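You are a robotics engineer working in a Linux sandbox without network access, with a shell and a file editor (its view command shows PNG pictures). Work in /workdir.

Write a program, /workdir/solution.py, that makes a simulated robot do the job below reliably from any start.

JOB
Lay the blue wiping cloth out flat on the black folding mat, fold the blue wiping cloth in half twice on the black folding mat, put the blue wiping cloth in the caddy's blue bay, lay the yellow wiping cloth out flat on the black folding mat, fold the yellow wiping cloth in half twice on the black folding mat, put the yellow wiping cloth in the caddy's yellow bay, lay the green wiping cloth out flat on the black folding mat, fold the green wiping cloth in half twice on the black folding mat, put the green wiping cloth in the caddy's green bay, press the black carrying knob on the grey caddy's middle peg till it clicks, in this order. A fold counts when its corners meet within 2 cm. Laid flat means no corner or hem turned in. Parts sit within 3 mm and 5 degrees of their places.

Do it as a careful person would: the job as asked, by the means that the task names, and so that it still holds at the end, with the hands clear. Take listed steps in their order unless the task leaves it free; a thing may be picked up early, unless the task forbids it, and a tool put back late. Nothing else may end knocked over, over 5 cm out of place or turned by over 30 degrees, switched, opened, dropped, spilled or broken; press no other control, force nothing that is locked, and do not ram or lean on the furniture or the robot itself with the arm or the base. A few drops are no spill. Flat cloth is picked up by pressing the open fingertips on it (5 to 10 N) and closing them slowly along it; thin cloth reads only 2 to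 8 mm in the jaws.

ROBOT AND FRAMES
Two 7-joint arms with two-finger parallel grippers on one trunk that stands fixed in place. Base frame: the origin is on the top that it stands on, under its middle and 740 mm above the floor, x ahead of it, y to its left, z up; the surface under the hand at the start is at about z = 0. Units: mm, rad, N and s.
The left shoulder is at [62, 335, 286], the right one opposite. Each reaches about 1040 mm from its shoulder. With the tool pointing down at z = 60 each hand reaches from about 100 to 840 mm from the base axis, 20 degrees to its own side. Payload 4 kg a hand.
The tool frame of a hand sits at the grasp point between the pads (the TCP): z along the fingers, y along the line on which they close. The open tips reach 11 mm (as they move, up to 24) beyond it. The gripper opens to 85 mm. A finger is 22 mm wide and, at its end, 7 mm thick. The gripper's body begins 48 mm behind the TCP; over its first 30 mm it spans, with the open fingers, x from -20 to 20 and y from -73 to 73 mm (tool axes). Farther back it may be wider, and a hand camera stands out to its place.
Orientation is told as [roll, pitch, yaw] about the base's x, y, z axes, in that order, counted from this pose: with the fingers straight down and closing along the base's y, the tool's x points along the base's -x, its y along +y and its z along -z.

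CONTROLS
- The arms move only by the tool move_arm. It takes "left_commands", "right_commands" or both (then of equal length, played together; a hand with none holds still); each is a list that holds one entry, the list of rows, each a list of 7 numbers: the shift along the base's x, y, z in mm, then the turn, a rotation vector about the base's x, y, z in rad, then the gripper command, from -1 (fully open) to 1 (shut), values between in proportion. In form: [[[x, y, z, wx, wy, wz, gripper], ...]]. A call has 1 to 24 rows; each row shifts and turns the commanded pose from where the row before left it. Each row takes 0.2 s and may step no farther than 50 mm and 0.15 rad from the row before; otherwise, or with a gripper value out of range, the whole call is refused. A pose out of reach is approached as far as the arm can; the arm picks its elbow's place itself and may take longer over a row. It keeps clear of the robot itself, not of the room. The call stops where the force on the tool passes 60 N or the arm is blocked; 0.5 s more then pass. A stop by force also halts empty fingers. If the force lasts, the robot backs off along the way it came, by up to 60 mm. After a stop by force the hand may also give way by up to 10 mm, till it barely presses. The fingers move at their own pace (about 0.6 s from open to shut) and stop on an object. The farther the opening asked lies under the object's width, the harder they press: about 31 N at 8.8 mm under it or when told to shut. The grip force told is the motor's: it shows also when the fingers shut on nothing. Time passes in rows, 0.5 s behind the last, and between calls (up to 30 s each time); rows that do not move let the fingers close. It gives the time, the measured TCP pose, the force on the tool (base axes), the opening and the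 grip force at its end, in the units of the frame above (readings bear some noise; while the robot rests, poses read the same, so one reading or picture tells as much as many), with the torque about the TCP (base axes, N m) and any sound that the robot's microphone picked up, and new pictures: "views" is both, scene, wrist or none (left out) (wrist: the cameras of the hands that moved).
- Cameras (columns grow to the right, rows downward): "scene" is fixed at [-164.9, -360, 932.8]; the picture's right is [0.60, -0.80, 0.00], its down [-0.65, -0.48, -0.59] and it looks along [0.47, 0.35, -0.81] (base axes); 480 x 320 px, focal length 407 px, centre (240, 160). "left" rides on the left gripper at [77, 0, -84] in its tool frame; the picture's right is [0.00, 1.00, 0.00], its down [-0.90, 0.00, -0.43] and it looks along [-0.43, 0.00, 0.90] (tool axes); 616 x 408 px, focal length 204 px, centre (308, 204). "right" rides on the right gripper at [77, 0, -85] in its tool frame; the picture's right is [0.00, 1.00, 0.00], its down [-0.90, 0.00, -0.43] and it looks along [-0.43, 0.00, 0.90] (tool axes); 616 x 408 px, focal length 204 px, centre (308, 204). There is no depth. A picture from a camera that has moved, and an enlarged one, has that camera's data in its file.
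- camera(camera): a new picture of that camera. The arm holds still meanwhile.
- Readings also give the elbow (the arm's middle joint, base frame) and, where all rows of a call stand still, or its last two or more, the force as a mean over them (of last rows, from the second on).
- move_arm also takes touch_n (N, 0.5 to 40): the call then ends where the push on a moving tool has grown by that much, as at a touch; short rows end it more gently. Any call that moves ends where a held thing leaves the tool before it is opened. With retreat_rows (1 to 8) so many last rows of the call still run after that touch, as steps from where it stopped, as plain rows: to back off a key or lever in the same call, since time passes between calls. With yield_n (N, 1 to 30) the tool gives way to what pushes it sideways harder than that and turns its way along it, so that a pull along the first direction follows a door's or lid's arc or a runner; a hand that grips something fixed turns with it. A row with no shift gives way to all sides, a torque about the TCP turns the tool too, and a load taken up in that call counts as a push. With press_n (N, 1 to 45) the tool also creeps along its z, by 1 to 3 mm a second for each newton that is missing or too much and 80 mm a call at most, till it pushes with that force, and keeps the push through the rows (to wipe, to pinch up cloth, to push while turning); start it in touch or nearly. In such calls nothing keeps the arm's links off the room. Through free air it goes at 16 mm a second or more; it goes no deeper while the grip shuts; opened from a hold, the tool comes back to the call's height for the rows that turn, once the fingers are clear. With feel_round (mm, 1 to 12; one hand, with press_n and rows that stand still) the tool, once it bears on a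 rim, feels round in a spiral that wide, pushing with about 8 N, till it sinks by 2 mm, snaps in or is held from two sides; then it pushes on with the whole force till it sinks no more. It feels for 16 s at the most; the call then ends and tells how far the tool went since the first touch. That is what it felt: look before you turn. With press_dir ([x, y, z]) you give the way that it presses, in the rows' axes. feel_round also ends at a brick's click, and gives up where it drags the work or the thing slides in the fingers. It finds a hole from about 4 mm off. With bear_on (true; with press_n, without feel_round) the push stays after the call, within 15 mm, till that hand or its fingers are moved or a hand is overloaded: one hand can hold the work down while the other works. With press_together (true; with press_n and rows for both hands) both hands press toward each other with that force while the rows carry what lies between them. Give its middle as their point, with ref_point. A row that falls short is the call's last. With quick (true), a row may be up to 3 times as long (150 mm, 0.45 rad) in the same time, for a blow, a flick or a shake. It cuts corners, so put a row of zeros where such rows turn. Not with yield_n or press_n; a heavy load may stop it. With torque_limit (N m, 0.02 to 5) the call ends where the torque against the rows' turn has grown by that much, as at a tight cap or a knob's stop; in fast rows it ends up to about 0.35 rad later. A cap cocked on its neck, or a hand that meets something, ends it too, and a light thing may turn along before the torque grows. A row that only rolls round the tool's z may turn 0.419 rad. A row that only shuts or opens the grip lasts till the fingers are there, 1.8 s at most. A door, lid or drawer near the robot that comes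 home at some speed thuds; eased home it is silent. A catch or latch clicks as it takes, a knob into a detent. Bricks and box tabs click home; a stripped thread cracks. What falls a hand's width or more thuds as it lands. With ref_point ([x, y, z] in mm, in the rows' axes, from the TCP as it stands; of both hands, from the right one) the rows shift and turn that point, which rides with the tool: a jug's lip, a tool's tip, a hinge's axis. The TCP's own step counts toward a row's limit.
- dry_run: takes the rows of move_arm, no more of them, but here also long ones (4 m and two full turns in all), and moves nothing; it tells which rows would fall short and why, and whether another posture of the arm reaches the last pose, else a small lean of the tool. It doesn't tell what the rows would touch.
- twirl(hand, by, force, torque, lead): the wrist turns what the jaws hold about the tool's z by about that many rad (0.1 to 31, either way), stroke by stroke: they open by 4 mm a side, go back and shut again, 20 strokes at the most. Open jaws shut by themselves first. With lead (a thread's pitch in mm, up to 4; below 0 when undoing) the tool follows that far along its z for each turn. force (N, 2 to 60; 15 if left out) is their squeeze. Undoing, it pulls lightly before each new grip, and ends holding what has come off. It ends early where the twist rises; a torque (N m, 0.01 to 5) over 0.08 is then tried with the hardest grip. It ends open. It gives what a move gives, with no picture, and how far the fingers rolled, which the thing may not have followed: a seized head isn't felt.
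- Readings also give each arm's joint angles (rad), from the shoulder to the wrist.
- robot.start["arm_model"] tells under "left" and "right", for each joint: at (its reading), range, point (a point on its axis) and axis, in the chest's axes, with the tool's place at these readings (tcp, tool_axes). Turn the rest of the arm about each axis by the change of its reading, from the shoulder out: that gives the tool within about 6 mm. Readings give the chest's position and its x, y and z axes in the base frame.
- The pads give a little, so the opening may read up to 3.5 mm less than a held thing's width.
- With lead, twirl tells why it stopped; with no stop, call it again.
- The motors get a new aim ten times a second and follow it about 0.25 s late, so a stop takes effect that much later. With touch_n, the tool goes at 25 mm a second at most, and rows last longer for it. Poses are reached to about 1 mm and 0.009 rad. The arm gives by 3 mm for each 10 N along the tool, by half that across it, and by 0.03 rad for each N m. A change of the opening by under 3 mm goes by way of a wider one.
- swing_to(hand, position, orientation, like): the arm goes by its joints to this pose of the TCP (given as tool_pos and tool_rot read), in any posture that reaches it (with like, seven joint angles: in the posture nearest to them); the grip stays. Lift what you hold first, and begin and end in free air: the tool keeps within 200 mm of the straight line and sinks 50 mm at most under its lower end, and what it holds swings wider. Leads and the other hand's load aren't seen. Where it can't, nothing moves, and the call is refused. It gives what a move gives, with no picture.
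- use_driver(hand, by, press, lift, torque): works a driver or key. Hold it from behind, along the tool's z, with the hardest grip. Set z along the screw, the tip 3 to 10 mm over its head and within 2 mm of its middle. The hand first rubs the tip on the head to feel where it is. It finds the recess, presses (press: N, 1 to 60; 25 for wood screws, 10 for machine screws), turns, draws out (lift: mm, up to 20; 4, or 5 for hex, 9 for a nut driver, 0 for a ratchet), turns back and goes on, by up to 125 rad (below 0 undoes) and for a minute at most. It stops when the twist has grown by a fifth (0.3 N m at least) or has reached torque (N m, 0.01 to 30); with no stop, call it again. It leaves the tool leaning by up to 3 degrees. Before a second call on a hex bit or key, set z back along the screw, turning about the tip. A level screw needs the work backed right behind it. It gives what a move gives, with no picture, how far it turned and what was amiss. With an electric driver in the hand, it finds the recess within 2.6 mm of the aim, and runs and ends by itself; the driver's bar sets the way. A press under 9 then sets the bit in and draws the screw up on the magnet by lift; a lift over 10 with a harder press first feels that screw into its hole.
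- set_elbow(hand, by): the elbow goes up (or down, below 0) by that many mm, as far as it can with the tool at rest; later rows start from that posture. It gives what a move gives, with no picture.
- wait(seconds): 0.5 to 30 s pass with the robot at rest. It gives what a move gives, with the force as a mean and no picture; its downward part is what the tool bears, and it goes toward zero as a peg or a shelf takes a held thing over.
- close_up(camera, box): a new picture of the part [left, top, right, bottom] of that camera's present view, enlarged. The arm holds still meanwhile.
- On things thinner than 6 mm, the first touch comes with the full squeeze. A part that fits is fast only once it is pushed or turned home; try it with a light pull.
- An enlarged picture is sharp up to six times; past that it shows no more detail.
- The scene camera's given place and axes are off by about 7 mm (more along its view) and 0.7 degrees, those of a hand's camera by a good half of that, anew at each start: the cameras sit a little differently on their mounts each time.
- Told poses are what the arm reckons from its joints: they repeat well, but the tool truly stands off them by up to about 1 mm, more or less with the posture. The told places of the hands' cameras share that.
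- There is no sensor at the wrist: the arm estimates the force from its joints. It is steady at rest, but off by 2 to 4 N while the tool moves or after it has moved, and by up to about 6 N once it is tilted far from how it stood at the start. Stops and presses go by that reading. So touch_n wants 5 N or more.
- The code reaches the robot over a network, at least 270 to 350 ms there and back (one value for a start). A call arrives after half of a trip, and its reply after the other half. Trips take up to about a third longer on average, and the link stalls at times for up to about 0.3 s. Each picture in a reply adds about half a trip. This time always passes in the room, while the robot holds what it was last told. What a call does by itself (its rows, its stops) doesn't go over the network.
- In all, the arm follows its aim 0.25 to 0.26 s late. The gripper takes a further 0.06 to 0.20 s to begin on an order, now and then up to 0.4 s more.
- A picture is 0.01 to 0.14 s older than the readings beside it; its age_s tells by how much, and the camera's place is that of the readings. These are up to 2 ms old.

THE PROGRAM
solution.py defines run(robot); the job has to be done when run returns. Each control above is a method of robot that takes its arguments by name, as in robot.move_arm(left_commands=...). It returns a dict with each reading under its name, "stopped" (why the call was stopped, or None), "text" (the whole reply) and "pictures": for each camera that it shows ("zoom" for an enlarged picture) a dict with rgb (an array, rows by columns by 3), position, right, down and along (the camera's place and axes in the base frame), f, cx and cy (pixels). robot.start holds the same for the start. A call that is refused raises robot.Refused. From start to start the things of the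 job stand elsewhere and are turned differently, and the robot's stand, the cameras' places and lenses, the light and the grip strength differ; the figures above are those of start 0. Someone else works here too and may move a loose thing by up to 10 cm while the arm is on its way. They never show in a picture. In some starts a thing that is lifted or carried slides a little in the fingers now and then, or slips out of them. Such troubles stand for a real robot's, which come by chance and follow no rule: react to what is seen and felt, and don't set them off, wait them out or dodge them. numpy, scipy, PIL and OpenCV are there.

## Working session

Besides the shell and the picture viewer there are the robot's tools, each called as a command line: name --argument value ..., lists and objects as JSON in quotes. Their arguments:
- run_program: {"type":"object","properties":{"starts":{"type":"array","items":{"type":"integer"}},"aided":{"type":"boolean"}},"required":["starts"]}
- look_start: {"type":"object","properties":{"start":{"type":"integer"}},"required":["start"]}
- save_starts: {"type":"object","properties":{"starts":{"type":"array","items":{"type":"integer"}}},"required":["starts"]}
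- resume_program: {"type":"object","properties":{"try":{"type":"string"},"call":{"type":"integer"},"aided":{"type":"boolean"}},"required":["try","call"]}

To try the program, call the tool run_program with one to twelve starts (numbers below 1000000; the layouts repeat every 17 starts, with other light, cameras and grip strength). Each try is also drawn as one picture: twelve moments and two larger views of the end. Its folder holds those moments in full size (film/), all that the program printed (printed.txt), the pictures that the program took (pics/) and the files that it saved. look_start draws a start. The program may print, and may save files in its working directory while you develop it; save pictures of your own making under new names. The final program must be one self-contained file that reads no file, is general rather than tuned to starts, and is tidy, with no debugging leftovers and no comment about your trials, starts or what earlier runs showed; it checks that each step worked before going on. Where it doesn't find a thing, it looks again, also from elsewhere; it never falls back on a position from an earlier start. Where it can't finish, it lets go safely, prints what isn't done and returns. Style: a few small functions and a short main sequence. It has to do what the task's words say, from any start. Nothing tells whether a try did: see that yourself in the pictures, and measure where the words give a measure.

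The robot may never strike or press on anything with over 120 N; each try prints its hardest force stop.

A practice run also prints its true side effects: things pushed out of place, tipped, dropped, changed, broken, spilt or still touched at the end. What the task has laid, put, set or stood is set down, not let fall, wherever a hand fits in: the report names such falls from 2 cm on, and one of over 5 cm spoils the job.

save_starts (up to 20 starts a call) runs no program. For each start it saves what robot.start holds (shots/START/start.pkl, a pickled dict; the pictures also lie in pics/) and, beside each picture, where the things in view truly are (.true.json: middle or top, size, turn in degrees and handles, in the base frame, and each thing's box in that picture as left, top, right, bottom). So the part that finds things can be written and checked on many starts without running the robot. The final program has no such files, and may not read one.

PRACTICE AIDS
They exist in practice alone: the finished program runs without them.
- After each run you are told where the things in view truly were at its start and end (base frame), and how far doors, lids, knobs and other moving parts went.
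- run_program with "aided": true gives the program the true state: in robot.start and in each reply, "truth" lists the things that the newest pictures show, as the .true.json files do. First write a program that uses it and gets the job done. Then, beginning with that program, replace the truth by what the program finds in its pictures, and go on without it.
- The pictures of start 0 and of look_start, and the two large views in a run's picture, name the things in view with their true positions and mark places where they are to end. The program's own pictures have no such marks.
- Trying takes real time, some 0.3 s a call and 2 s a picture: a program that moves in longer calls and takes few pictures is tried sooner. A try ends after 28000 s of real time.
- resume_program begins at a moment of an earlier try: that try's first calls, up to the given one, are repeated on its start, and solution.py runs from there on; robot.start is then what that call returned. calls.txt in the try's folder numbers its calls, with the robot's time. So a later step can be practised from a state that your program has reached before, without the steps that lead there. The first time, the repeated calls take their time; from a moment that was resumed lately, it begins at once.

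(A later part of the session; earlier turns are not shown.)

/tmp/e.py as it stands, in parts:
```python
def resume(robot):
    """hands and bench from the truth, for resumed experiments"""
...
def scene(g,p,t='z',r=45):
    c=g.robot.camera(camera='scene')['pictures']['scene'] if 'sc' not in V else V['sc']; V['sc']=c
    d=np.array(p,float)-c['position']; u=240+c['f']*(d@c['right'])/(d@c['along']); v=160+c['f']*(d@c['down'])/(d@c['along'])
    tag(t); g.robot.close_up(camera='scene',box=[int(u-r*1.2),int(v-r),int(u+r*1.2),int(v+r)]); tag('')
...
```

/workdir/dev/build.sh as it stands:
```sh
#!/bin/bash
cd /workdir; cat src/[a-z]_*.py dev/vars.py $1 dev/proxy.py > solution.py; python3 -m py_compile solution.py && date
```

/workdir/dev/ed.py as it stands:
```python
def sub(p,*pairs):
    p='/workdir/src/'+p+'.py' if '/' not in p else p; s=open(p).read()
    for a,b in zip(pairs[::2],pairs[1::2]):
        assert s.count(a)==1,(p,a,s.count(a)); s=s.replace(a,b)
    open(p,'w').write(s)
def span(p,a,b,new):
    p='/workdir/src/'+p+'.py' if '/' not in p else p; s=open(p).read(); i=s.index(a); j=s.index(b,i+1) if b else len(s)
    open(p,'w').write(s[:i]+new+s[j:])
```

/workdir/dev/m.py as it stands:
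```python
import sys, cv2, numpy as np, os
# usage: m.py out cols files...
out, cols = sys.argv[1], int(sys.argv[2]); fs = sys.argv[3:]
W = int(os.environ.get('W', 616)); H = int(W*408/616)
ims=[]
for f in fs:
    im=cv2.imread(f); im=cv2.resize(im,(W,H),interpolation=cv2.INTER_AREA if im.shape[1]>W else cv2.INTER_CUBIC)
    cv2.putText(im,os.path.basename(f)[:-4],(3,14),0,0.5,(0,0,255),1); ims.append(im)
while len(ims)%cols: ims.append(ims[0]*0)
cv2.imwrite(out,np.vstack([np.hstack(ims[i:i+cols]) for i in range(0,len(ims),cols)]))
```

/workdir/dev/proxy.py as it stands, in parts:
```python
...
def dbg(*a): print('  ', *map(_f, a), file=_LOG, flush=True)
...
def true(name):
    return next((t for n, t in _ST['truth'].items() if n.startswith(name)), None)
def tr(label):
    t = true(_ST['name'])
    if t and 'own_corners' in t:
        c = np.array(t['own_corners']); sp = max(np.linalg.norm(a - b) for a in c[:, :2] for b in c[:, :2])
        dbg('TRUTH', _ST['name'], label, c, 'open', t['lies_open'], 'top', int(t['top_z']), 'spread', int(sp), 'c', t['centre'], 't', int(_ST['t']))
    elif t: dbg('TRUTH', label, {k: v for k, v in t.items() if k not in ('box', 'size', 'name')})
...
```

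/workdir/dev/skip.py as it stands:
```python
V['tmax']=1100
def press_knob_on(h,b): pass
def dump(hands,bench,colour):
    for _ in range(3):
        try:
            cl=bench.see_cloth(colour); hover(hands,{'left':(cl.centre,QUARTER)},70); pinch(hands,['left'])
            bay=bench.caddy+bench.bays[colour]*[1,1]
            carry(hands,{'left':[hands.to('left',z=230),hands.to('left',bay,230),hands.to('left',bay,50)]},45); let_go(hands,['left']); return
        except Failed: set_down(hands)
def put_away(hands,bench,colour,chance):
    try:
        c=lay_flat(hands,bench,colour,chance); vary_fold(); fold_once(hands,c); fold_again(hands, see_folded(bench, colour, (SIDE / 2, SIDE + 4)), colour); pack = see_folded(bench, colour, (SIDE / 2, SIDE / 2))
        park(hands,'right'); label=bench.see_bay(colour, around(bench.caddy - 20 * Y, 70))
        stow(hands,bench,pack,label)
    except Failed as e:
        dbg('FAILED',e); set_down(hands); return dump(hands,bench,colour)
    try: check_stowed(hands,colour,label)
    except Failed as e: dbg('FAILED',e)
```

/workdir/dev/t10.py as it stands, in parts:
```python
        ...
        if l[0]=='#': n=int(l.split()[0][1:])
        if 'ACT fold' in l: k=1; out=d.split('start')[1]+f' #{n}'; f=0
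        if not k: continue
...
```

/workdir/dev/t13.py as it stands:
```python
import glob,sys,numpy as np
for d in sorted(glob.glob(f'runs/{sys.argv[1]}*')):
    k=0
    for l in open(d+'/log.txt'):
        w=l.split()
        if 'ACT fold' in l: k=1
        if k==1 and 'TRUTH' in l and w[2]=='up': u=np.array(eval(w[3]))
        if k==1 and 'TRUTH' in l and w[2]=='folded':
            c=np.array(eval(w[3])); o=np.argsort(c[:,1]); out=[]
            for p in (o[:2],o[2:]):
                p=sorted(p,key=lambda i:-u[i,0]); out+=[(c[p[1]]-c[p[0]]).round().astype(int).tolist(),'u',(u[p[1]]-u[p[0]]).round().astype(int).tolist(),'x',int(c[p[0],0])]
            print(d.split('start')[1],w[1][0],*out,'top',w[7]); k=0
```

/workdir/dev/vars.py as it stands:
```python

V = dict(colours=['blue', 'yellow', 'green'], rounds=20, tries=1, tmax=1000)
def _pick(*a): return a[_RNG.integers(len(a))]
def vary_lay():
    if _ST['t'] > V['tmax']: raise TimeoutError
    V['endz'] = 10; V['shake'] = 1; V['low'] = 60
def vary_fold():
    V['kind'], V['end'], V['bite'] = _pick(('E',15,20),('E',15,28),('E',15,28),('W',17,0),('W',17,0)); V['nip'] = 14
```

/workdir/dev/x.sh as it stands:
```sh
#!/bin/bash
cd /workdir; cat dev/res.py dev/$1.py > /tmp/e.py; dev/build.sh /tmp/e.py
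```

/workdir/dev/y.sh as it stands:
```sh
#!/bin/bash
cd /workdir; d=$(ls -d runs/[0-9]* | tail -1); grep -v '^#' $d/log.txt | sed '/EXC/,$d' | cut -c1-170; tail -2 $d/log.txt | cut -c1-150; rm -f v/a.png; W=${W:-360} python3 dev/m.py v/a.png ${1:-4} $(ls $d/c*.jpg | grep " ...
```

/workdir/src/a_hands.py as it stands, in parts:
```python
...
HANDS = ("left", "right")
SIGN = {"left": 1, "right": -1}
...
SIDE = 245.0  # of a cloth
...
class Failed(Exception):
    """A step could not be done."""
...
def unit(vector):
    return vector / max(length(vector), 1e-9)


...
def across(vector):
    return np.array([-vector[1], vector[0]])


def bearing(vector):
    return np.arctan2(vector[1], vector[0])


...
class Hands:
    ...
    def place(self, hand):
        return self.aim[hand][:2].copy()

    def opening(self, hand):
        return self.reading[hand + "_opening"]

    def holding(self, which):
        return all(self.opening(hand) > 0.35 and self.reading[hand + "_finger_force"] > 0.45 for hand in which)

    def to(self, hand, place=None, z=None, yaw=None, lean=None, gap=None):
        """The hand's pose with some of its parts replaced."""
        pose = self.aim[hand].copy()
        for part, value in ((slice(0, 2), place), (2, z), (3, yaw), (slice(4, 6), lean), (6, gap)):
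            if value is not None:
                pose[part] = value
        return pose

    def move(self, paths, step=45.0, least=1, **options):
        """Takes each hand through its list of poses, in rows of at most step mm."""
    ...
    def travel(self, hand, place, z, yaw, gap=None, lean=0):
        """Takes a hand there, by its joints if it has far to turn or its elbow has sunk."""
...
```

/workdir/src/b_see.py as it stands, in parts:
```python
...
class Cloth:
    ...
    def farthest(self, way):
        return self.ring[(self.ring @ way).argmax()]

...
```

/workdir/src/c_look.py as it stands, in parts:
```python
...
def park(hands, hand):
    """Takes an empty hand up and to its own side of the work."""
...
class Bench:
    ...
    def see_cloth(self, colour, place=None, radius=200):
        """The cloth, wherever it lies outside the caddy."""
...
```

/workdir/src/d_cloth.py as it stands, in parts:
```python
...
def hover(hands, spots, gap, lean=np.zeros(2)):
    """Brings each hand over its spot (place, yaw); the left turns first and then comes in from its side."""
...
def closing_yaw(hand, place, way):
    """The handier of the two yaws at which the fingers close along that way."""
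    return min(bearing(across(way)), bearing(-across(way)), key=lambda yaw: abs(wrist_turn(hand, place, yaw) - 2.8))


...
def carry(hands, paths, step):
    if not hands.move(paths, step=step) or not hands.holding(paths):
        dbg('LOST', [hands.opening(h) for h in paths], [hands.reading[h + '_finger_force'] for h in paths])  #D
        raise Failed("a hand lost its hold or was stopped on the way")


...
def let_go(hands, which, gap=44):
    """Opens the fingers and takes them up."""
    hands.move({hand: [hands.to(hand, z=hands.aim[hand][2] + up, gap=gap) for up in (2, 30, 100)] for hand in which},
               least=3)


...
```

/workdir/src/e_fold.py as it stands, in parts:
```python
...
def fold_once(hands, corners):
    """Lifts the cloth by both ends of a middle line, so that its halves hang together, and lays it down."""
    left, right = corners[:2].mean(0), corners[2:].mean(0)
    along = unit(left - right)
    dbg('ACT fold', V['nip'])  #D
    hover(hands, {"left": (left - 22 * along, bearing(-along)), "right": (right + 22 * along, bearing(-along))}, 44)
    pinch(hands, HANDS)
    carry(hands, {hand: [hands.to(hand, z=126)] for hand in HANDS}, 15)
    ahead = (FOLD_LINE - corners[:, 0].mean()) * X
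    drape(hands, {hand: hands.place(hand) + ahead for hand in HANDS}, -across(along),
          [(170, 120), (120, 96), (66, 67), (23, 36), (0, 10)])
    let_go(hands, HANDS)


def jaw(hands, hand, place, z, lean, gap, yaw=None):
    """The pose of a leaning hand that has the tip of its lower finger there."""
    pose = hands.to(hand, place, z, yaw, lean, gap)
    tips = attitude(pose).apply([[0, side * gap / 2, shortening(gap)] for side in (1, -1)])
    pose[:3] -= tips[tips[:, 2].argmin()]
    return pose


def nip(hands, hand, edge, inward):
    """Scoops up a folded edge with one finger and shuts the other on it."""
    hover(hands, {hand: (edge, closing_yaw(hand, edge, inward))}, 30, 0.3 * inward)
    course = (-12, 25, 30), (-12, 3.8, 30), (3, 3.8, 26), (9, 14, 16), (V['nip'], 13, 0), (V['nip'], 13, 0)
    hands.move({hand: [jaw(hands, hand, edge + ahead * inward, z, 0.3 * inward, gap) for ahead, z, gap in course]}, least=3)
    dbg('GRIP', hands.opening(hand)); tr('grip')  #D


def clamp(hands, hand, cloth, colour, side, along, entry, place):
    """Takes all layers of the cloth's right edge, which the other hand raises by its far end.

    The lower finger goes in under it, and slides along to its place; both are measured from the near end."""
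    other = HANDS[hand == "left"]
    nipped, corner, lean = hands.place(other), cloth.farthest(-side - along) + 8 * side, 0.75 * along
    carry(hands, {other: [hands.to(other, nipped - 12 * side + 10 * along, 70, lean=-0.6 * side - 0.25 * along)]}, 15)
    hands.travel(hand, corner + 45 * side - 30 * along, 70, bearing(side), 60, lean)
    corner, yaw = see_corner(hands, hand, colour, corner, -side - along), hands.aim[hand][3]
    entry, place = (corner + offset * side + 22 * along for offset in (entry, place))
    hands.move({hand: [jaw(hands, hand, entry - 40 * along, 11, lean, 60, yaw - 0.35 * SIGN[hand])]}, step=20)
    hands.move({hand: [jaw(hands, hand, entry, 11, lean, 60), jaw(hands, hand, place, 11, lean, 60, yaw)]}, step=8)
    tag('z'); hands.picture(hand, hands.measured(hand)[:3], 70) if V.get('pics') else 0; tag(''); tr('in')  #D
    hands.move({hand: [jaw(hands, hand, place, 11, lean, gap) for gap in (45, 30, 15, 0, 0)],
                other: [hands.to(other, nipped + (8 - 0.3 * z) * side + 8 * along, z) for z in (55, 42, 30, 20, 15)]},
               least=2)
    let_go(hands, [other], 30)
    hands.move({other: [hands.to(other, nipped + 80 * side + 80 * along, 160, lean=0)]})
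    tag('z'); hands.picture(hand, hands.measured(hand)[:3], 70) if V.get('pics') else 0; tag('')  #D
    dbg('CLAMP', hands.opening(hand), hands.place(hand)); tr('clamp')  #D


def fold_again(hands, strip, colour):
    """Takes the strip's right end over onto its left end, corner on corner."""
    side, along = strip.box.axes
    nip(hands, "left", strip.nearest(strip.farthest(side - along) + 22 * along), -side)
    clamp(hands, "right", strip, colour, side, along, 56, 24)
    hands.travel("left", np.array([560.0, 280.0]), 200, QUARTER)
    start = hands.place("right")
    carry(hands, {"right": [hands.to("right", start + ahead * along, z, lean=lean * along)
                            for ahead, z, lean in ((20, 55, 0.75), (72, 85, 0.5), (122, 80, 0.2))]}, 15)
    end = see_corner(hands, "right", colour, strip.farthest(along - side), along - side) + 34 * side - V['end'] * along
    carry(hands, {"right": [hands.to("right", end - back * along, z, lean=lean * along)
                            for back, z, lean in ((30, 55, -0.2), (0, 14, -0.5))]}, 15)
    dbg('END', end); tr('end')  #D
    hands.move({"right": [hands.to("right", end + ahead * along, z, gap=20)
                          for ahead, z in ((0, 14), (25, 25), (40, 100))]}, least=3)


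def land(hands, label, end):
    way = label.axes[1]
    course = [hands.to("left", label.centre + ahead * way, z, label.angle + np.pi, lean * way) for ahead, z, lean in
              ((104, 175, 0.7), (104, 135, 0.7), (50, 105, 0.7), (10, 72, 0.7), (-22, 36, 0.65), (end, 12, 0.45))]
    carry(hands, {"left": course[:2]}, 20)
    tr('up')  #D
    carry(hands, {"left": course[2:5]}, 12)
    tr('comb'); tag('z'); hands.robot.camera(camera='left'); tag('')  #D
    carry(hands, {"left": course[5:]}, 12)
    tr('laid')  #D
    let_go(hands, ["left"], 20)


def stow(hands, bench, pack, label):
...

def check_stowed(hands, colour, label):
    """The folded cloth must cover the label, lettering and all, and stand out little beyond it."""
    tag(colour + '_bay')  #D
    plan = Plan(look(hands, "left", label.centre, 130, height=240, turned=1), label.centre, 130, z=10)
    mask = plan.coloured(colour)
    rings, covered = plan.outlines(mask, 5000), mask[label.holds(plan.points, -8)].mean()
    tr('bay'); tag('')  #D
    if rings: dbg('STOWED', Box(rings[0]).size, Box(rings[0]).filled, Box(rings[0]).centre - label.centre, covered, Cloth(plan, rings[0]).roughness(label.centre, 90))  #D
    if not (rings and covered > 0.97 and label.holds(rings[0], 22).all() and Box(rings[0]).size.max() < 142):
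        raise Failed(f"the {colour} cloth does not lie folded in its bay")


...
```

View /workdir/v/a.png

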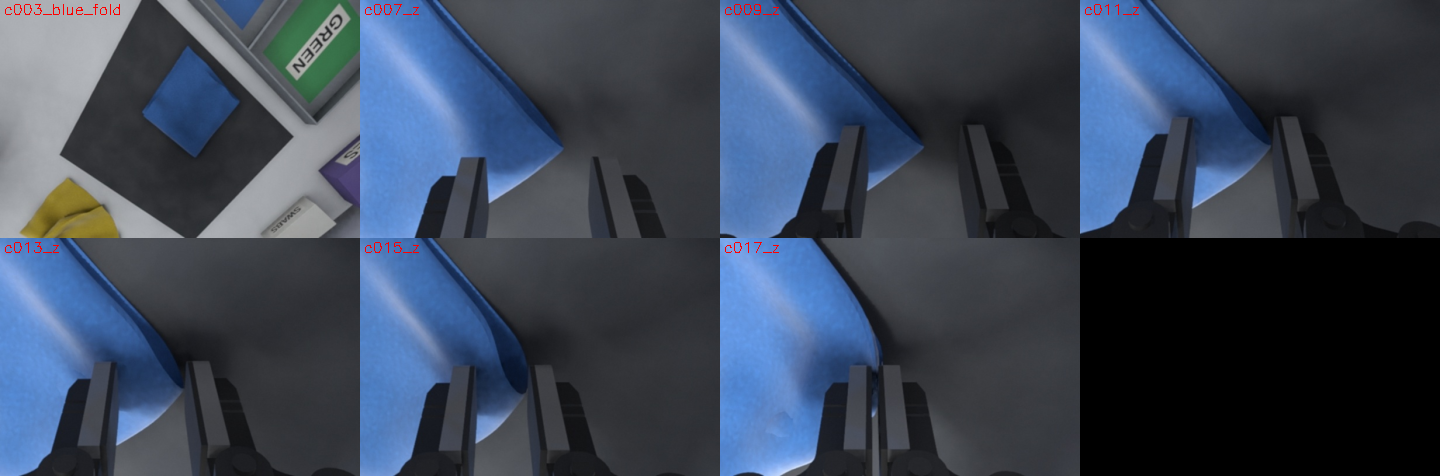

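```bash
cd /workdir && cat > dev/e87.py <<'E'
def run(robot):
    hands,bench=resume(robot); hand='right'
    C=dict(A=[(-12,3.8,30),(3,3.8,26),(9,14,16),(14,13,0)],B=[(-12,3.8,40),(8,3.8,22),(15,10,12),(21,11,0)],C=[(-12,3.4,44),(8,3.4,26),(14,12,20),(24,14,8),(27,12,0)])
    for err in ((0,0),(-4,0),(0,6),(4,-5)):
      for k in 'BCA':
        pack=bench.see_cloth('blue',radius=160); side,along=pack.box.axes
        edge,inward=pack.farthest(side-along),unit(along-side); edge=edge+err[0]*inward+err[1]*across(inward)
        c0=np.array(true('blue')['own_corners'])
        hover(hands, {hand: (edge, closing_yaw(hand, edge, inward))}, C[k][0][2], 0.3 * inward)
        hands.move({hand: [jaw(hands, hand, edge + ahead * inward, z, 0.3 * inward, gap) for ahead,z,gap in [(-12,25,C[k][0][2])]+C[k]+C[k][-1:]]}, least=3)
        o=hands.opening(hand); F=hands.reading['right_contact_force']; n=hands.place(hand); p0=hands.to(hand)
        hands.move({hand: [hands.to(hand, n + 12 * along - 10 * side, 70, lean=0.6 * along + 0.25 * side)]}, 15)
        scene(hands,np.r_[pack.centre,30]); o2=hands.opening(hand)
        hands.move({hand:[hands.to(hand,n-20*inward,14,lean=0.3*inward)]},15); let_go(hands,[hand],30)
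        hands.move({hand:[hands.to(hand,n-10*inward,z,lean=0,gap=0) for z in (50,20,7,7,60)]},least=2)
        robot.camera(camera='scene'); c=np.array(true('blue')['own_corners'])
        dbg(k,err,o,o2,F,'spread',*[int(np.linalg.norm(a[:,None]-a,axis=2).max()) for a in (c0,c)])
V['cal']=dict(right=[3.9,1.8,0.3],left=[3.6,1.4,-0.4])
E
dev/x.sh e87
```

```text
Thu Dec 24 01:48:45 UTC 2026
```

resume_program --try "085_start6" --call 99 --aided true

```text
start 6: the program ran to its end; ended at 571 s after 125 calls; force stops 0; side effects: none; picture: runs/087_start6/film.png
truly, at the start (base frame, mm): blue wiping cloth middle [374.0, -57.0, 20.0], its own corners [[415.0, 31.0, 3.0], [406.0, -72.0, 3.0], [375.0, -175.0, 3.0], [318.0, -11.0, 22.0]], 32% lying open; black folding mat top [360.0, -95.0, 2.0], turned -90.0 degrees; caddy's blue bay top [278.0, 165.0, 4.0], turned -90.0 degrees; yellow wiping cloth middle [275.0, -389.0, 15.0], its own corners [[225.0, -398.0, 25.0], [237.0, -458.0, 1.0], [407.0, -368.0, 4.0], [226.0, -275.0, 5.0]], 43% lying open; caddy's yellow bay top [278.0, 330.0, 4.0], turned -90.0 degrees; green wiping cloth middle [492.0, -421.0, 14.0], its own corners [[391.0, -338.0, 1.0], [535.0, -395.0, 1.0], [592.0, -435.0, 1.0], [520.0, -530.0, 7.0]], 40% lying open; caddy's green bay top [443.0, 165.0, 4.0], turned -90.0 degrees; black carrying knob middle [474.0, 357.0, 29.0], turned -14.0 degrees; grey caddy middle [360.0, 248.0, 27.0], turned -90.0 degrees; glove box middle [670.0, 140.0, 30.0], turned -93.0 degrees; hand paste tin middle [670.0, -260.0, 30.0], turned -90.0 degrees; hairnet box middle [670.0, -460.0, 35.0], turned -87.0 degrees; swab box middle [670.0, -70.0, 23.0], turned -91.0 degrees
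truly, at the end (base frame, mm): blue wiping cloth middle [434.0, -180.0, 6.0], its own corners [[372.0, -98.0, 3.0], [476.0, -116.0, 9.0], [481.0, -115.0, 4.0], [374.0, -106.0, 15.0]], 32% lying open; black folding mat top [360.0, -95.0, 2.0], turned -90.0 degrees; caddy's blue bay top [278.0, 165.0, 4.0], turned -90.0 degrees; yellow wiping cloth middle [275.0, -389.0, 15.0], its own corners [[225.0, -398.0, 25.0], [237.0, -458.0, 1.0], [407.0, -368.0, 4.0], [226.0, -275.0, 5.0]], 43% lying open; caddy's yellow bay top [278.0, 330.0, 4.0], turned -90.0 degrees; green wiping cloth middle [492.0, -421.0, 14.0], its own corners [[391.0, -338.0, 1.0], [535.0, -395.0, 1.0], [592.0, -435.0, 1.0], [520.0, -530.0, 7.0]], 40% lying open; caddy's green bay top [443.0, 165.0, 4.0], turned -90.0 degrees; black carrying knob middle [474.0, 357.0, 29.0], turned -14.0 degrees; hand paste tin middle [670.0, -260.0, 30.0], turned -90.0 degrees; swab box middle [670.0, -70.0, 23.0], turned -91.0 degrees; glove box middle [670.0, 140.0, 30.0], turned -93.0 degrees; hairnet box middle [670.0, -460.0, 35.0], turned -87.0 degrees; grey caddy middle [360.0, 248.0, 27.0], turned -90.0 degrees
```

```bash
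cd /workdir && W=240 dev/y.sh 6
```

```text
   B [0,0] 2.00 2.00 [-1,-1.4,1.1] spread 11 31
   C [0,0] 2.00 2.00 [-1.4,0.7,3] spread 31 61
   A [0,0] 2.80 2.80 [-2.1,-0.4,0.9] spread 61 63
   B [-4,0] 2.40 2.00 [-1.4,-1.3,1.8] spread 63 79
   C [-4,0] 2.00 2.00 [-1.2,-0.9,2.9] spread 79 108
   A [-4,0] 1.60 1.60 [-0.4,0.7,2.3] spread 108 103
   B [0,6] 2.00 2.00 [-0.8,-1.3,0.9] spread 103 115
   C [0,6] 0.00 0.00 [-1.6,-0.4,0.6] spread 115 93
   A [0,6] 1.60 1.60 [-1.8,0.7,1.3] spread 93 87
   B [4,-5] 2.00 2.00 [-1.7,-1.5,2.1] spread 87 122
   C [4,-5] 0.00 0.00 [-2.3,-0.8,0.3] spread 122 117
   A [4,-5] 0.00 0.00 [-0.9,-0.2,0.4] spread 117 110
#125 [732] t=570.5 camer  
   A [4,-5] 0.00 0.00 [-0.9,-0.2,0.4] spread 117 110
02:01
```

View /workdir/v/a.png

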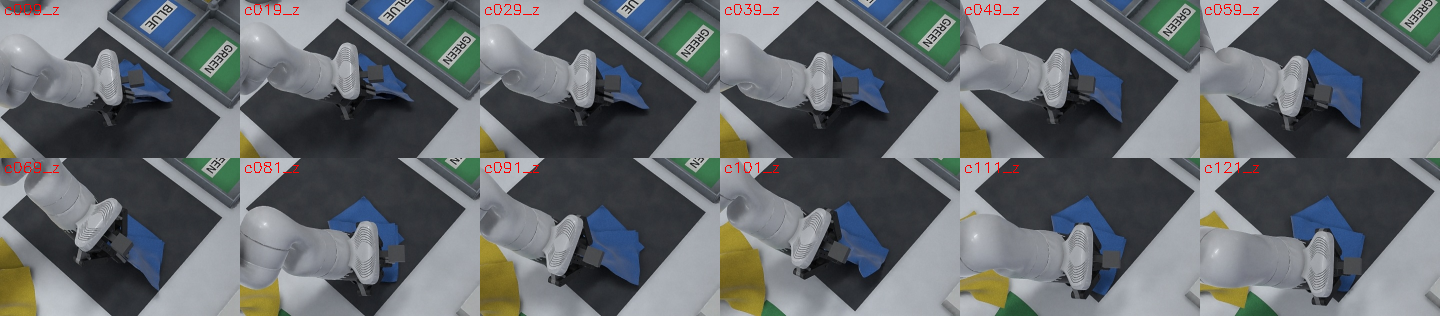

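```bash
cd /workdir; python3 dev/t13.py 085 | tr -d ','; f=""; for s in 085_start13 085_start33 085_start6 084_start10 084_start4; do f="$f $(ls runs/$s/c*blue_see.jpg | tail -1) $(ls runs/$s/c*blue_fold.jpg | head -1)"; done; W=380 python3 dev/m.py v/a.png 4 $f; cat src/b_see.py
```

```text
13 b [11 -10 0] u [-1 -19 2] x 278 [-27 4 0] u [-7 23 4] x 306 top 31
14 b [-8 8 0] u [-22 3 -6] x 285 [1 6 1] u [0 7 5] x 283 top 18
18 b [-5 -5 0] u [-1 -9 1] x 280 [-8 4 -1] u [-1 5 0] x 293 top 15
23 b [-11 -2 7] u [-20 -4 3] x 299 [-7 -7 8] u [-11 -4 -1] x 286 top 17
28 b [-13 1 0] u [-15 0 -7] x 287 [-4 1 1] u [-9 0 0] x 288 top 17
31 b [-3 3 0] u [-9 5 1] x 278 [-1 0 2] u [-1 1 5] x 290 top 16
33 b [6 7 14] u [-13 6 7] x 278 [-2 0 4] u [-5 2 0] x 282 top 18
6 b [-7 -4 0] u [-2 -5 -2] x 286 [0 -10 12] u [-15 -7 3] x 282 top 17
7 b [-3 -2 0] u [-2 -4 -1] x 283 [6 -1 0] u [-1 0 3] x 274 top 15
9 b [-4 2 -1] u [-1 3 1] x 280 [-6 0 3] u [-12 -2 -1] x 296 top 17


# ---------------------------------------------------------------- seeing

class Plan:
    """A picture redrawn on a level plane, one pixel to the millimetre."""

    def __init__(self, picture, centre, half=260, z=4.0):
        self.picture, self.origin = picture, centre - half
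        x, y = np.meshgrid(*(start + np.arange(2 * half) for start in self.origin))
        self.points = np.dstack([x, y])
        rays = np.dstack([x, y, np.full_like(x, z)]) - picture["position"]
        slopes = rays @ np.c_[picture["right"], picture["down"]] / np.maximum(rays @ picture["along"], 1)[..., None]
        pixels = (picture["f"] * slopes + (picture["cx"] - 0.5, picture["cy"] - 0.5)).astype(np.float32)
        above_fingers = slopes[..., 1] < 0.16
        self.seen = ((pixels >= 0) & (pixels <= picture["rgb"].shape[1::-1])).all(2) & above_fingers
        rgb = cv2.remap(np.float32(picture["rgb"]), pixels, None, cv2.INTER_LINEAR, borderMode=cv2.BORDER_REPLICATE)
        rgb = cv2.GaussianBlur(rgb, (0, 0), 0.6)
        greys = rgb[self.seen & (np.ptp(rgb, axis=2) < 0.3 * rgb.max(2))]
        cast = np.median(greys / greys.mean(1, keepdims=True), axis=0) if len(greys) else 1.0
        self.rgb = np.float32(rgb / cast)
        self.hue, self.saturation, self.value = cv2.split(cv2.cvtColor(self.rgb, cv2.COLOR_RGB2HSV))

    def coloured(self, colour):
        low, high = HUES[colour]
        vivid = (self.saturation > 0.28) & (self.saturation * self.value > 14)
        return self.seen & vivid & (self.hue > low) & (self.hue < high)

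    def outlines(self, mask, least):
        """The outlines of the patches of at least that area, largest first, anticlockwise in 1 mm steps."""
        mask = cv2.morphologyEx(np.uint8(mask), cv2.MORPH_CLOSE, np.ones((3, 3), np.uint8))
        mask = cv2.morphologyEx(mask, cv2.MORPH_OPEN, np.ones((3, 3), np.uint8))
        found = cv2.findContours(mask, cv2.RETR_EXTERNAL, cv2.CHAIN_APPROX_NONE)[0]
        rings = []
        for contour in sorted(found, key=cv2.contourArea, reverse=True):
            if cv2.contourArea(contour) > least:
                ring = gaussian_filter1d(contour[::-1, 0] + self.origin, 1.0, axis=0, mode="wrap")
                along = np.cumsum(length(ring - np.roll(ring, 1, 0)))
                rings.append(np.column_stack([np.interp(np.arange(along[-1]), along, part, period=along[-1])
                                              for part in ring.T]))
        return rings


class Box:
    """The smallest rectangle round some points; its first axis is the one nearest to x."""

    def __init__(self, points):
        angle = np.radians((cv2.minAreaRect(np.float32(points))[2] + 45) % 90 - 45)
        self.angle, self.axes = angle, np.array([heading(angle), across(heading(angle))])
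        local = points @ self.axes.T
        self.centre, self.size = (local.min(0) + local.max(0)) / 2 @ self.axes, np.ptp(local, axis=0)
        self.filled = area(points) / self.size.prod()

    def holds(self, points, margin=0.0):
        return (abs((points - self.centre) @ self.axes.T) < self.size / 2 + margin).all(-1)


def area(ring):
    return cv2.contourArea(np.float32(ring))


def find_mat(picture, centre):
    plan = Plan(picture, centre, z=2)
    dark = plan.seen & (plan.value < 0.55 * np.percentile(plan.value[plan.seen], 75)) & (plan.saturation < 0.3)
    dark = cv2.morphologyEx(np.uint8(dark), cv2.MORPH_OPEN, np.ones((9, 9), np.uint8))
    for ring in plan.outlines(dark, 25000):
        box = Box(cv2.convexHull(np.float32(ring))[:, 0])
        if SIDE + 20 < box.size.min() and box.size.max() < 420 and box.filled > 0.9:
            return box
    return None


def find_label(plan, colour):
    """The coloured square on the floor of a bay."""
    for ring in plan.outlines(plan.coloured(colour), 5000):
        box = Box(cv2.convexHull(np.float32(ring))[:, 0])
        if 100 < box.size.min() and box.size.max() < 125 and box.filled > 0.9:
            return box
    return None


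def find_disc(plan, radius, darker, allowed):
    """The middle of the best round edge; of a dark thing, only the side away from the camera shows."""
    light = cv2.GaussianBlur(np.log(plan.rgb.mean(2) + 10), (0, 0), 0.7)
    slope = np.dstack(np.gradient(light if darker else -light)[::-1])
    away = plan.points - plan.picture["position"][:2]
    total, count = 0.0, 0.0
    for way in map(heading, np.linspace(0, 2 * np.pi, 24, endpoint=False)):
        edge = (slope @ way) ** 3 / (length(slope) ** 3 + 0.012 ** 3) * plan.seen
        shows = (away @ way > -0.4 * length(away)) | (not darker)
        total += shows * cv2.warpAffine(edge, np.c_[np.eye(2), -radius * way], edge.shape)
        count += shows
    score = cv2.GaussianBlur(total / count, (0, 0), 0.8) * allowed
    dbg('disc', score.max())  #D
    if score.max() < 0.4:
        return None
    best = plan.points[np.unravel_index(score.argmax(), score.shape)]
    near = length(plan.points - best) < 3
    return np.average(plan.points[near], axis=0, weights=np.maximum(score[near], 0) ** 4)


def find_knob(picture, centre, half):
    plan = Plan(picture, centre, half, z=51)
    small, large = (cv2.getStructuringElement(cv2.MORPH_ELLIPSE, (size, size)) for size in (23, 71))
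    value = cv2.GaussianBlur(plan.value, (0, 0), 1.5)
    spot = cv2.morphologyEx(value, cv2.MORPH_CLOSE, large) / (cv2.dilate(value, small) + 1) * plan.seen
    spot *= cv2.blur(plan.saturation, (15, 15)) < 0.35
    dbg('spot', spot.max())  #D
    return find_disc(plan, 17.7, True, spot > max(1.2, spot.max() ** 0.6))


def find_peg(picture, centre, half):
    return find_disc(Plan(picture, centre, half, z=WALL), 11.6, False, True)


def fit_line(points):
    middle = points.mean(0)
    way = np.linalg.svd(points - middle, full_matrices=False)[2][0]
    way *= np.sign(way @ (points[-1] - points[0]))
    return middle, way, abs(cross(points - middle, way)).max()


def meeting_point(ring, index, offsets):
    """Where the outline's stretches on both sides of a point would meet, their directions, and how bent they are."""
    (p, u, bent_p), (q, v, bent_q) = (fit_line(ring.take(index + side * offsets, 0, mode="wrap")) for side in (1, -1))
    return p + u * cross(q - p, v) / max(cross(u, v), 0.1), u, v, max(bent_p, bent_q)


class Corner:
    """A bend in a cloth's outline, and how much it looks like one of the cloth's own corners."""

    def __init__(self, cloth, index, turns):
        ring = cloth.ring
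        meeting, u, v, bent = meeting_point(ring, index, np.arange(3, 21))
        blunt, angle = length(ring - meeting).min(), np.degrees(np.arccos(np.clip(u @ v, -1, 1)))
        self.index, self.point = index, meeting if blunt < 4 else ring[index]
        runs = [9 + np.argmax(np.r_[abs(turns.take(index + side * np.arange(9, 240), mode="wrap")) > 0.42, True])
                for side in (1, -1)]
        doubt = (min(abs(angle - 87) / 14, 2.0 if angle < 87 else 5.0) + max(blunt - 2, 0) / 3 + bent
                 + 8 * cloth.roughness(ring[index], 42) + 40 / (min(runs) + 20))
        self.trust = 1 / (1 + np.exp(doubt - 3))
        ideal, u, v, _ = meeting_point(ring, index, np.arange(45, 100))
        self.inward, near = unit(u + v), ring.take(index + np.arange(-60, 61), 0, mode="wrap")
        depths = (near - ideal) @ self.inward
        self.missing = depths.min()
        self.sharp = 68 < angle < 112 and blunt < 4 and self.missing < 11
        front = near[depths < self.missing + 7].mean(0)
        self.front = self.point if self.sharp else front - ((front - ideal) @ self.inward - self.missing) * self.inward
        self.ideal = self.point if self.sharp else ideal
        self.feat = [angle, blunt, self.missing, length(ideal - self.point)]  #D


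class Cloth:
    """A cloth as seen from above."""

    def __init__(self, plan, ring):
        self.ring, self.box, self.spread = ring, Box(ring), area(ring) / SIDE ** 2
        mask = cv2.fillPoly(np.zeros(plan.seen.shape, np.uint8), [np.int32(np.round(ring - plan.origin))], 1)
        self.centre = plan.points[mask > 0].mean(0)
        self.whole = plan.seen[cv2.dilate(mask, np.ones((5, 5))) > 0].all()
        weight, inner = np.float32(cv2.erode(mask, np.ones((3, 3)))), cv2.erode(mask, np.ones((7, 7))) > 0
        fine, coarse = (cv2.GaussianBlur(np.log(plan.rgb + 15) * weight[..., None], (0, 0), blur)[inner]
                        / cv2.GaussianBlur(weight, (0, 0), blur)[inner][:, None] for blur in (1.2, 4))
        self.creases = np.c_[plan.points[inner], abs(fine - coarse).max(1)]
        before, after = ring - np.roll(ring, 8, 0), np.roll(ring, -8, 0) - ring
        turns = np.arctan2(cross(before, after), (before * after).sum(1))
        self.corners = [Corner(self, i, turns) for i in np.flatnonzero(turns > 0.5)
                        if turns[i] >= turns.take(range(i - 9, i + 10), mode="wrap").max()]

    def farthest(self, way):
        return self.ring[(self.ring @ way).argmax()]

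    def nearest(self, place):
        return self.ring[length(self.ring - place).argmin()]

    def roughness(self, place, radius):
        near = self.creases[length(self.creases[:, :2] - place) < radius, 2]
        return np.percentile(np.r_[near, 1.0], 95)

    def shows_flap(self, corner):
        return self.roughness(corner.front, max(corner.missing, 14) + 8) > 0.065

    def dent(self, corners):
        """The deepest dent in the hems between these corners, as (depth, point, inward)."""
        dents = []
        for first, last in zip(corners, corners[1:] + corners[:1]):
            hem = np.roll(self.ring, -first.index, 0)[4:(last.index - first.index) % len(self.ring) - 3]
            inward = across(unit(last.point - first.point))
            for reach in (18, 30):
                depths = (hem[reach:-reach] - (hem[:-2 * reach] + hem[2 * reach:]) / 2) @ inward
                dents.append((depths.max(), hem[reach + depths.argmax()], inward))
        return max(dents, key=lambda dent: dent[0])

    def square(self):
        """The four corners, anticlockwise, if the cloth lies nearly open."""
        if self.spread < 0.72 or len(self.corners) < 4:
            return None
        best = max(itertools.combinations(self.corners, 4), key=lambda four: area([one.point for one in four]))
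        points = np.array([corner.point for corner in best])
        sides = length(points - np.roll(points, 1, 0))
        return list(best) if 180 < sides.min() and sides.max() < 256 and area(points) > 0.85 * area(self.ring) else None

    def grip(self, index):
        """Where to pinch the edge at this point of the outline, and which way the edge runs there."""
        middle, way, _ = fit_line(self.ring.take(range(index - 11, index + 12), 0, mode="wrap"))
        return middle + 18 * across(way), way
```

View /workdir/v/a.png

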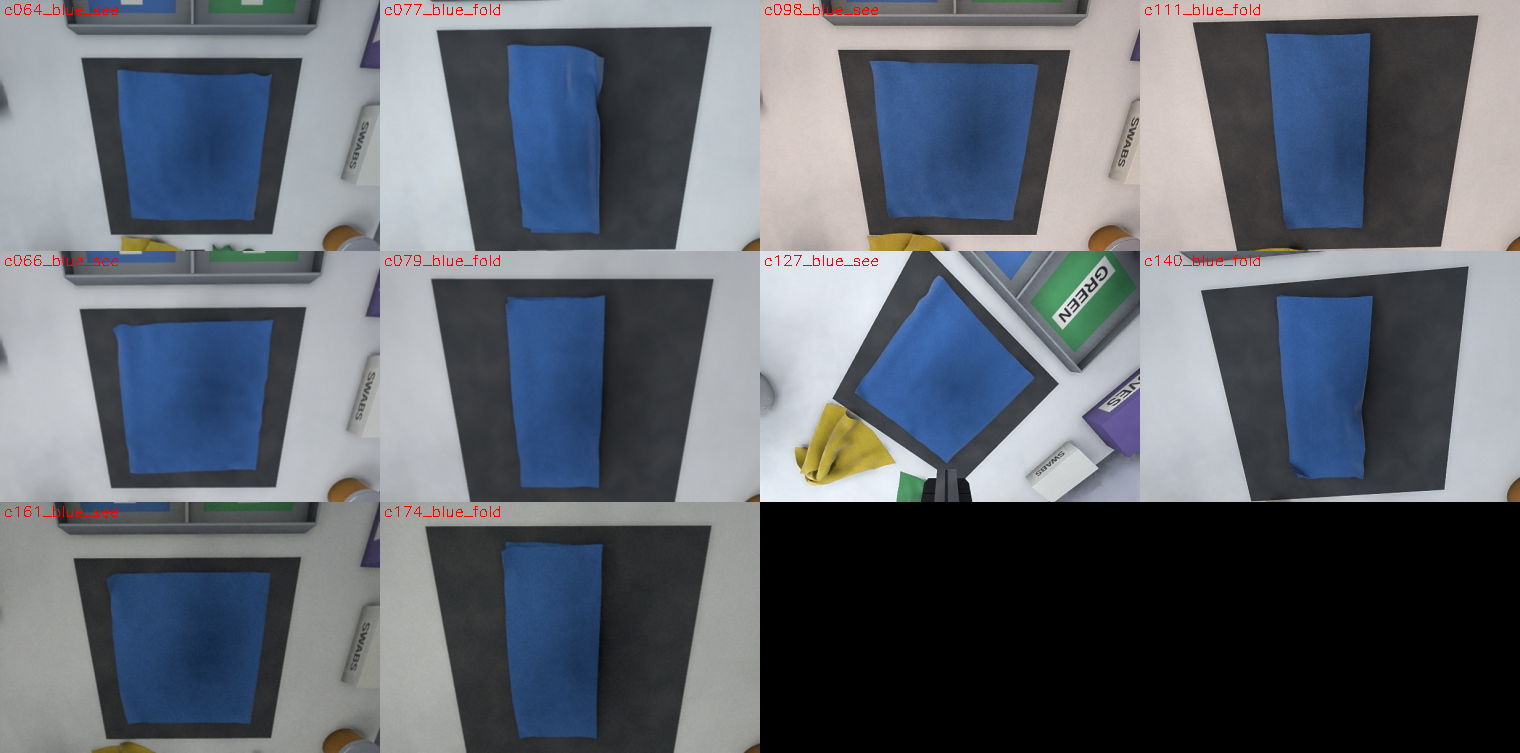

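```bash
cd /workdir && for a in "084_start10 224" "084_start12 299" "085_start13 64"; do set -- $a; sed -n "/^#$2 /,/ up /p" runs/$1/log.txt | grep -v TEXT | (head -3 | tail -2; echo) | cut -c1-150;  sed -n "/^#$2 /,/ up /p" runs/$1/log.txt | grep -v TEXT | tail -6| cut -c1-150; done; grep -A14 'ACT fold' runs/08[45]*/log.txt | grep PINCHED | awk '{print $3}' | tr '\n' ' '; W=380 python3 dev/m.py v/a.png 4 runs/084_start10/c224* $(ls runs/084_start10/c*yellow_fold*) runs/084_start12/c299* $(ls runs/084_start12/c*yellow_fold*)
```

```text
   TRUTH yellow see [[249,-215,8],[486,-207,3],[481,37,9],[241,24,3]] open 0.99 top 9 spread 342 c [364,-89,3] t 623
   SQUARE 4 [248,244,243,241] [348,342] [1,13,14,6] 1.02 0.11 dent 1.98 [[75,1,2,2],[107,1,7,7],[87,1,3,3],[103,2,2,1]]

#229 [1061] t=639.5 move_  l=[362,8,28] y-1.6 F[0,-2,0] o=43.9/0.1 e[231,113] r=[366,-194,28] y-1.5 F[0,0,0] o=43.9/0.0 e[290,-268]
#230 [1068] t=642.5 move_  l=[363,7,27] y-1.6 F[0,-3,5] o=2.1/30.9 e[231,113] r=[367,-194,28] y-1.6 F[0,-2,9] o=2.1/29.8 e[288,-264]
   PINCHED [2.1,2.1] [31,30]
#231 [1075] t=645.1 move_  l=[362,8,146] y-1.6 F[0,-2,-2] o=2.1/30.7 e[177,166] r=[366,-194,147] y-1.6 F[0,0,0] o=2.1/29.9 e[188,-316]
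#232 [1081] t=647.3 move_  l=[213,3,144] y-1.6 F[2,-1,0] o=2.1/30.9 e[105,191] r=[218,-199,144] y-1.5 F[0,0,0] o=2.1/29.8 e[86,-329]
   TRUTH yellow up [[206,-217,17],[217,-202,14],[288,26,65],[208,21,18]] open 0.22 top 134 spread 256 c [222,-93,75] t 647
   TRUTH yellow see [[246,-208,14],[481,-207,3],[473,34,9],[231,31,3]] open 0.99 top 14 spread 345 c [357,-87,3] t 786
   SQUARE 4 [243,247,245,240] [341,348] [8,10,6,2] 1.01 0.11 dent 3.97 [[78,1,0,5],[97,2,3,1],[79,2,4,3],[102,2,4,3]]

#304 [1332] t=802.8 move_  l=[353,10,28] y-1.5 F[0,-1,3] o=43.7/0.1 e[227,114] r=[360,-190,28] y-1.5 F[0,0,0] o=44.0/0.0 e[286,-263]
#305 [1341] t=805.8 move_  l=[354,8,27] y-1.5 F[-1,-3,7] o=2.0/20.4 e[226,113] r=[360,-191,27] y-1.5 F[-1,0,7] o=2.0/11.7 e[285,-261]
   PINCHED [2,2] [20,12]
#306 [1351] t=809.1 move_  l=[353,9,146] y-1.5 F[0,0,0] o=2.0/20.7 e[174,168] r=[359,-190,146] y-1.5 F[0,1,0] o=2.0/12.5 e[186,-312]
#307 [1357] t=811.3 move_  l=[212,2,144] y-1.5 F[1,-1,1] o=2.0/20.5 e[105,191] r=[218,-197,145] y-1.5 F[0,1,0] o=2.0/11.4 e[85,-329]
   TRUTH yellow up [[202,-213,19],[232,-209,15],[290,16,77],[192,26,17]] open 0.25 top 135 spread 245 c [222,-94,76] t 811
   TRUTH blue see [[247,39,3],[481,33,8],[483,-209,5],[242,-206,3]] open 0.96 top 14 spread 342 c [363,-88,3] t 207
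   SQUARE 4 [247,238,248,244] [343,348] [4,10,4,6] 1.00 0.08 dent 1.95 [[84,1,3,3],[93,2,5,6],[96,2,6,6],[87,3,0,2]]

#69 [300] t=225.7 move_  l=[365,15,28] y-1.6 F[2,0,1] o=43.7/0.0 e[234,117] r=[363,-189,28] y-1.6 F[0,0,0] o=43.9/0.0 e[305,-296]
#70 [308] t=228.7 move_  l=[365,12,27] y-1.6 F[3,-1,6] o=2.1/28.1 e[234,117] r=[363,-190,28] y-1.6 F[0,-1,5] o=2.1/20.9 e[304,-295]
   PINCHED [2.1,2.1] [28,21]
#71 [314] t=231.3 move_  l=[365,14,148] y-1.6 F[0,0,2] o=2.1/27.8 e[179,169] r=[363,-189,148] y-1.6 F[0,0,-1] o=2.1/21.7 e[207,-347]
#72 [320] t=233.6 move_  l=[217,14,144] y-1.6 F[0,-2,1] o=2.1/28.2 e[106,199] r=[214,-190,143] y-1.6 F[1,0,0] o=2.1/21.6 e[96,-338]
   TRUTH blue up [[203,43,22],[210,20,18],[212,-213,16],[213,-194,14]] open 0.16 top 134 spread 256 c [213,-87,70] t 233
[2.2,2.2] [2.2,2.2] [2.2,2.2] [2.1,2.1] [2.1,2.1] [2.1,2.1] [2,2.4] [7.6,2.4] [2,2.4] [2,2] [6,2] [2,2] [2.4,2] [2.3,2.3] [2.1,2.1] [2,2] [2,2] [2,2] [2,2] [2,2.4] [1.9,1.9] [1.9,1.9] [1.9,1.9] [2.1,2.1] [2.1,2.1] [2.1,2.1] [2.1,2.1] [2,2] [2.1,2.1] [1.9,1.9] [2,2] [2.1,2.1] [2.2,2.5] [2,2] [1.9,1.9] [2.1,2.1] 
```

View /workdir/v/a.png

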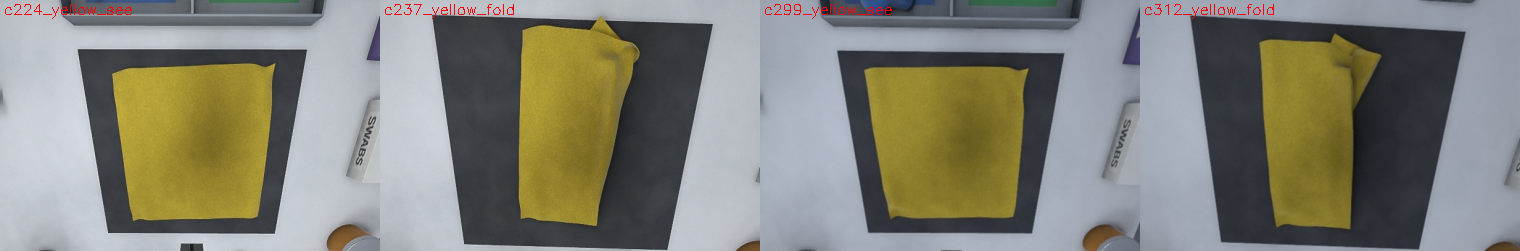

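```bash
cd /workdir && cp -r src src_bak_0205 && cat > /tmp/p.py <<'E'
exec(open('dev/ed.py').read())
span('e_fold','def nip(','def clamp(','''def nip(hands, hand, edge, inward):
    """Scoops up a folded edge with one finger and shuts the other on it."""
    hover(hands, {hand: (edge, closing_yaw(hand, edge, inward))}, 30, 0.3 * inward)
    for deeper, height in ((0, V['nipz']), (4, 9), (9, 7), (14, 5)):
        course = ((-12, 25, 30), (-12, 3.6, 30), (3, 3.6, 26), (3, 3.6, 24), (9, height + 1, 15), (14, height, 0),
                  (14, height, 0))
        hands.move({hand: [jaw(hands, hand, edge + (ahead + deeper) * inward, z, 0.3 * inward, gap)
                           for ahead, z, gap in course]}, least=3)
        dbg('GRIP', hands.opening(hand)); tr('grip')  #D
        if hands.holding([hand]):
            return
        let_go(hands, [hand], 30)
    raise Failed("the fingers did not get the fold")


def pat(hands, hand, places, z):
    """Presses the cloth down at these places with the shut fingers."""
    hands.move({hand: [hands.to(hand, place, z + up, lean=0, gap=0) for place in places for up in (50, 14, 0, 0, 50)]},
               least=2)


''')
span('e_fold','def land(','def check_stowed(','''def stow(hands, pack, colour, label):
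    """Takes the folded cloth by both its far folds and draws it over a wall into its bay, which keeps the layers taut."""
    (side, along), way = pack.box.axes, label.axes[1]
    dbg('ACT stow', V['nipz'], V['end'], V['place'])  #D
    hands.travel("left", pack.centre + 100 * side + 240 * along, 150, bearing(-along))
    nip(hands, "right", pack.farthest(side - along), unit(along - side))
    clamp(hands, "left", pack, colour, -along, -side, 66, V['place'])
    carry(hands, {"left": [hands.to("left", hands.place("left") - back * side, z, lean=-lean * side)
                           for back, z, lean in ((25, 60, 0.75), (60, 120, 0.6), (80, 175, 0.4))]}, 15)
    park(hands, "right")
    middle = label.centre + (SIDE / 4 - V['place']) * label.axes[0]
    course = [hands.to("left", middle + ahead * way, z, label.angle + np.pi, lean * way) for ahead, z, lean in
              ((104, 175, 0.7), (104, 135, 0.7), (50, 105, 0.7), (10, 72, 0.7), (-22, 36, 0.65), (-36, 12, 0.45))]
    carry(hands, {"left": course[:2]}, 20)
    tr('up')  #D
    carry(hands, {"left": course[2:]}, 12)
    let_go(hands, ["left"], 20)
    tr('laid')  #D
    pat(hands, "left", [label.centre + place @ label.axes for place in ((0, -52), (50, 50))], 9)


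''')
sub('e_fold',"""    carry(hands, {hand: [hands.to(hand, z=126)] for hand in HANDS}, 15)
""","""    carry(hands, {hand: [hands.to(hand, hands.place(hand) + V['pull'] * SIGN[hand] * along, z) for z in (20, 126)]
                  for hand in HANDS}, 15)
""","dbg('ACT fold', V['nip'])","dbg('ACT fold', V['pull'])",
"""                          for ahead, z in ((0, 14), (25, 25), (40, 100))]}, least=3)
""","""                          for ahead, z in ((0, 14), (25, 25), (40, 100))]}, least=3)
    tr('end')  #D
    pat(hands, "right", [end + 12 * along + aside * side for aside in (0, -22)], 7)
""")
sub('dev/vars.py',"""V['kind'], V['end'], V['bite'] = _pick(('E',15,20),('E',15,28),('E',15,28),('W',17,0),('W',17,0)); V['nip'] = 14""","""V['end']=20; V['pull']=_pick(1.5,3); V['nipz']=_pick(10,13); V['place']=_pick(56,42)""")
sub('dev/t10.py',"out=d.split('start')[1]+f' #{n}'; f=0","out=d.split('start')[1]+f' #{n} p'+l.split()[-1][:3]; f=0")
E
python3 /tmp/p.py; sed -i "s/^V\['tmax'\]=1100/V['tmax']=900/" dev/skip.py; dev/build.sh dev/skip.py
```

```text
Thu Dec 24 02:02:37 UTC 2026
```

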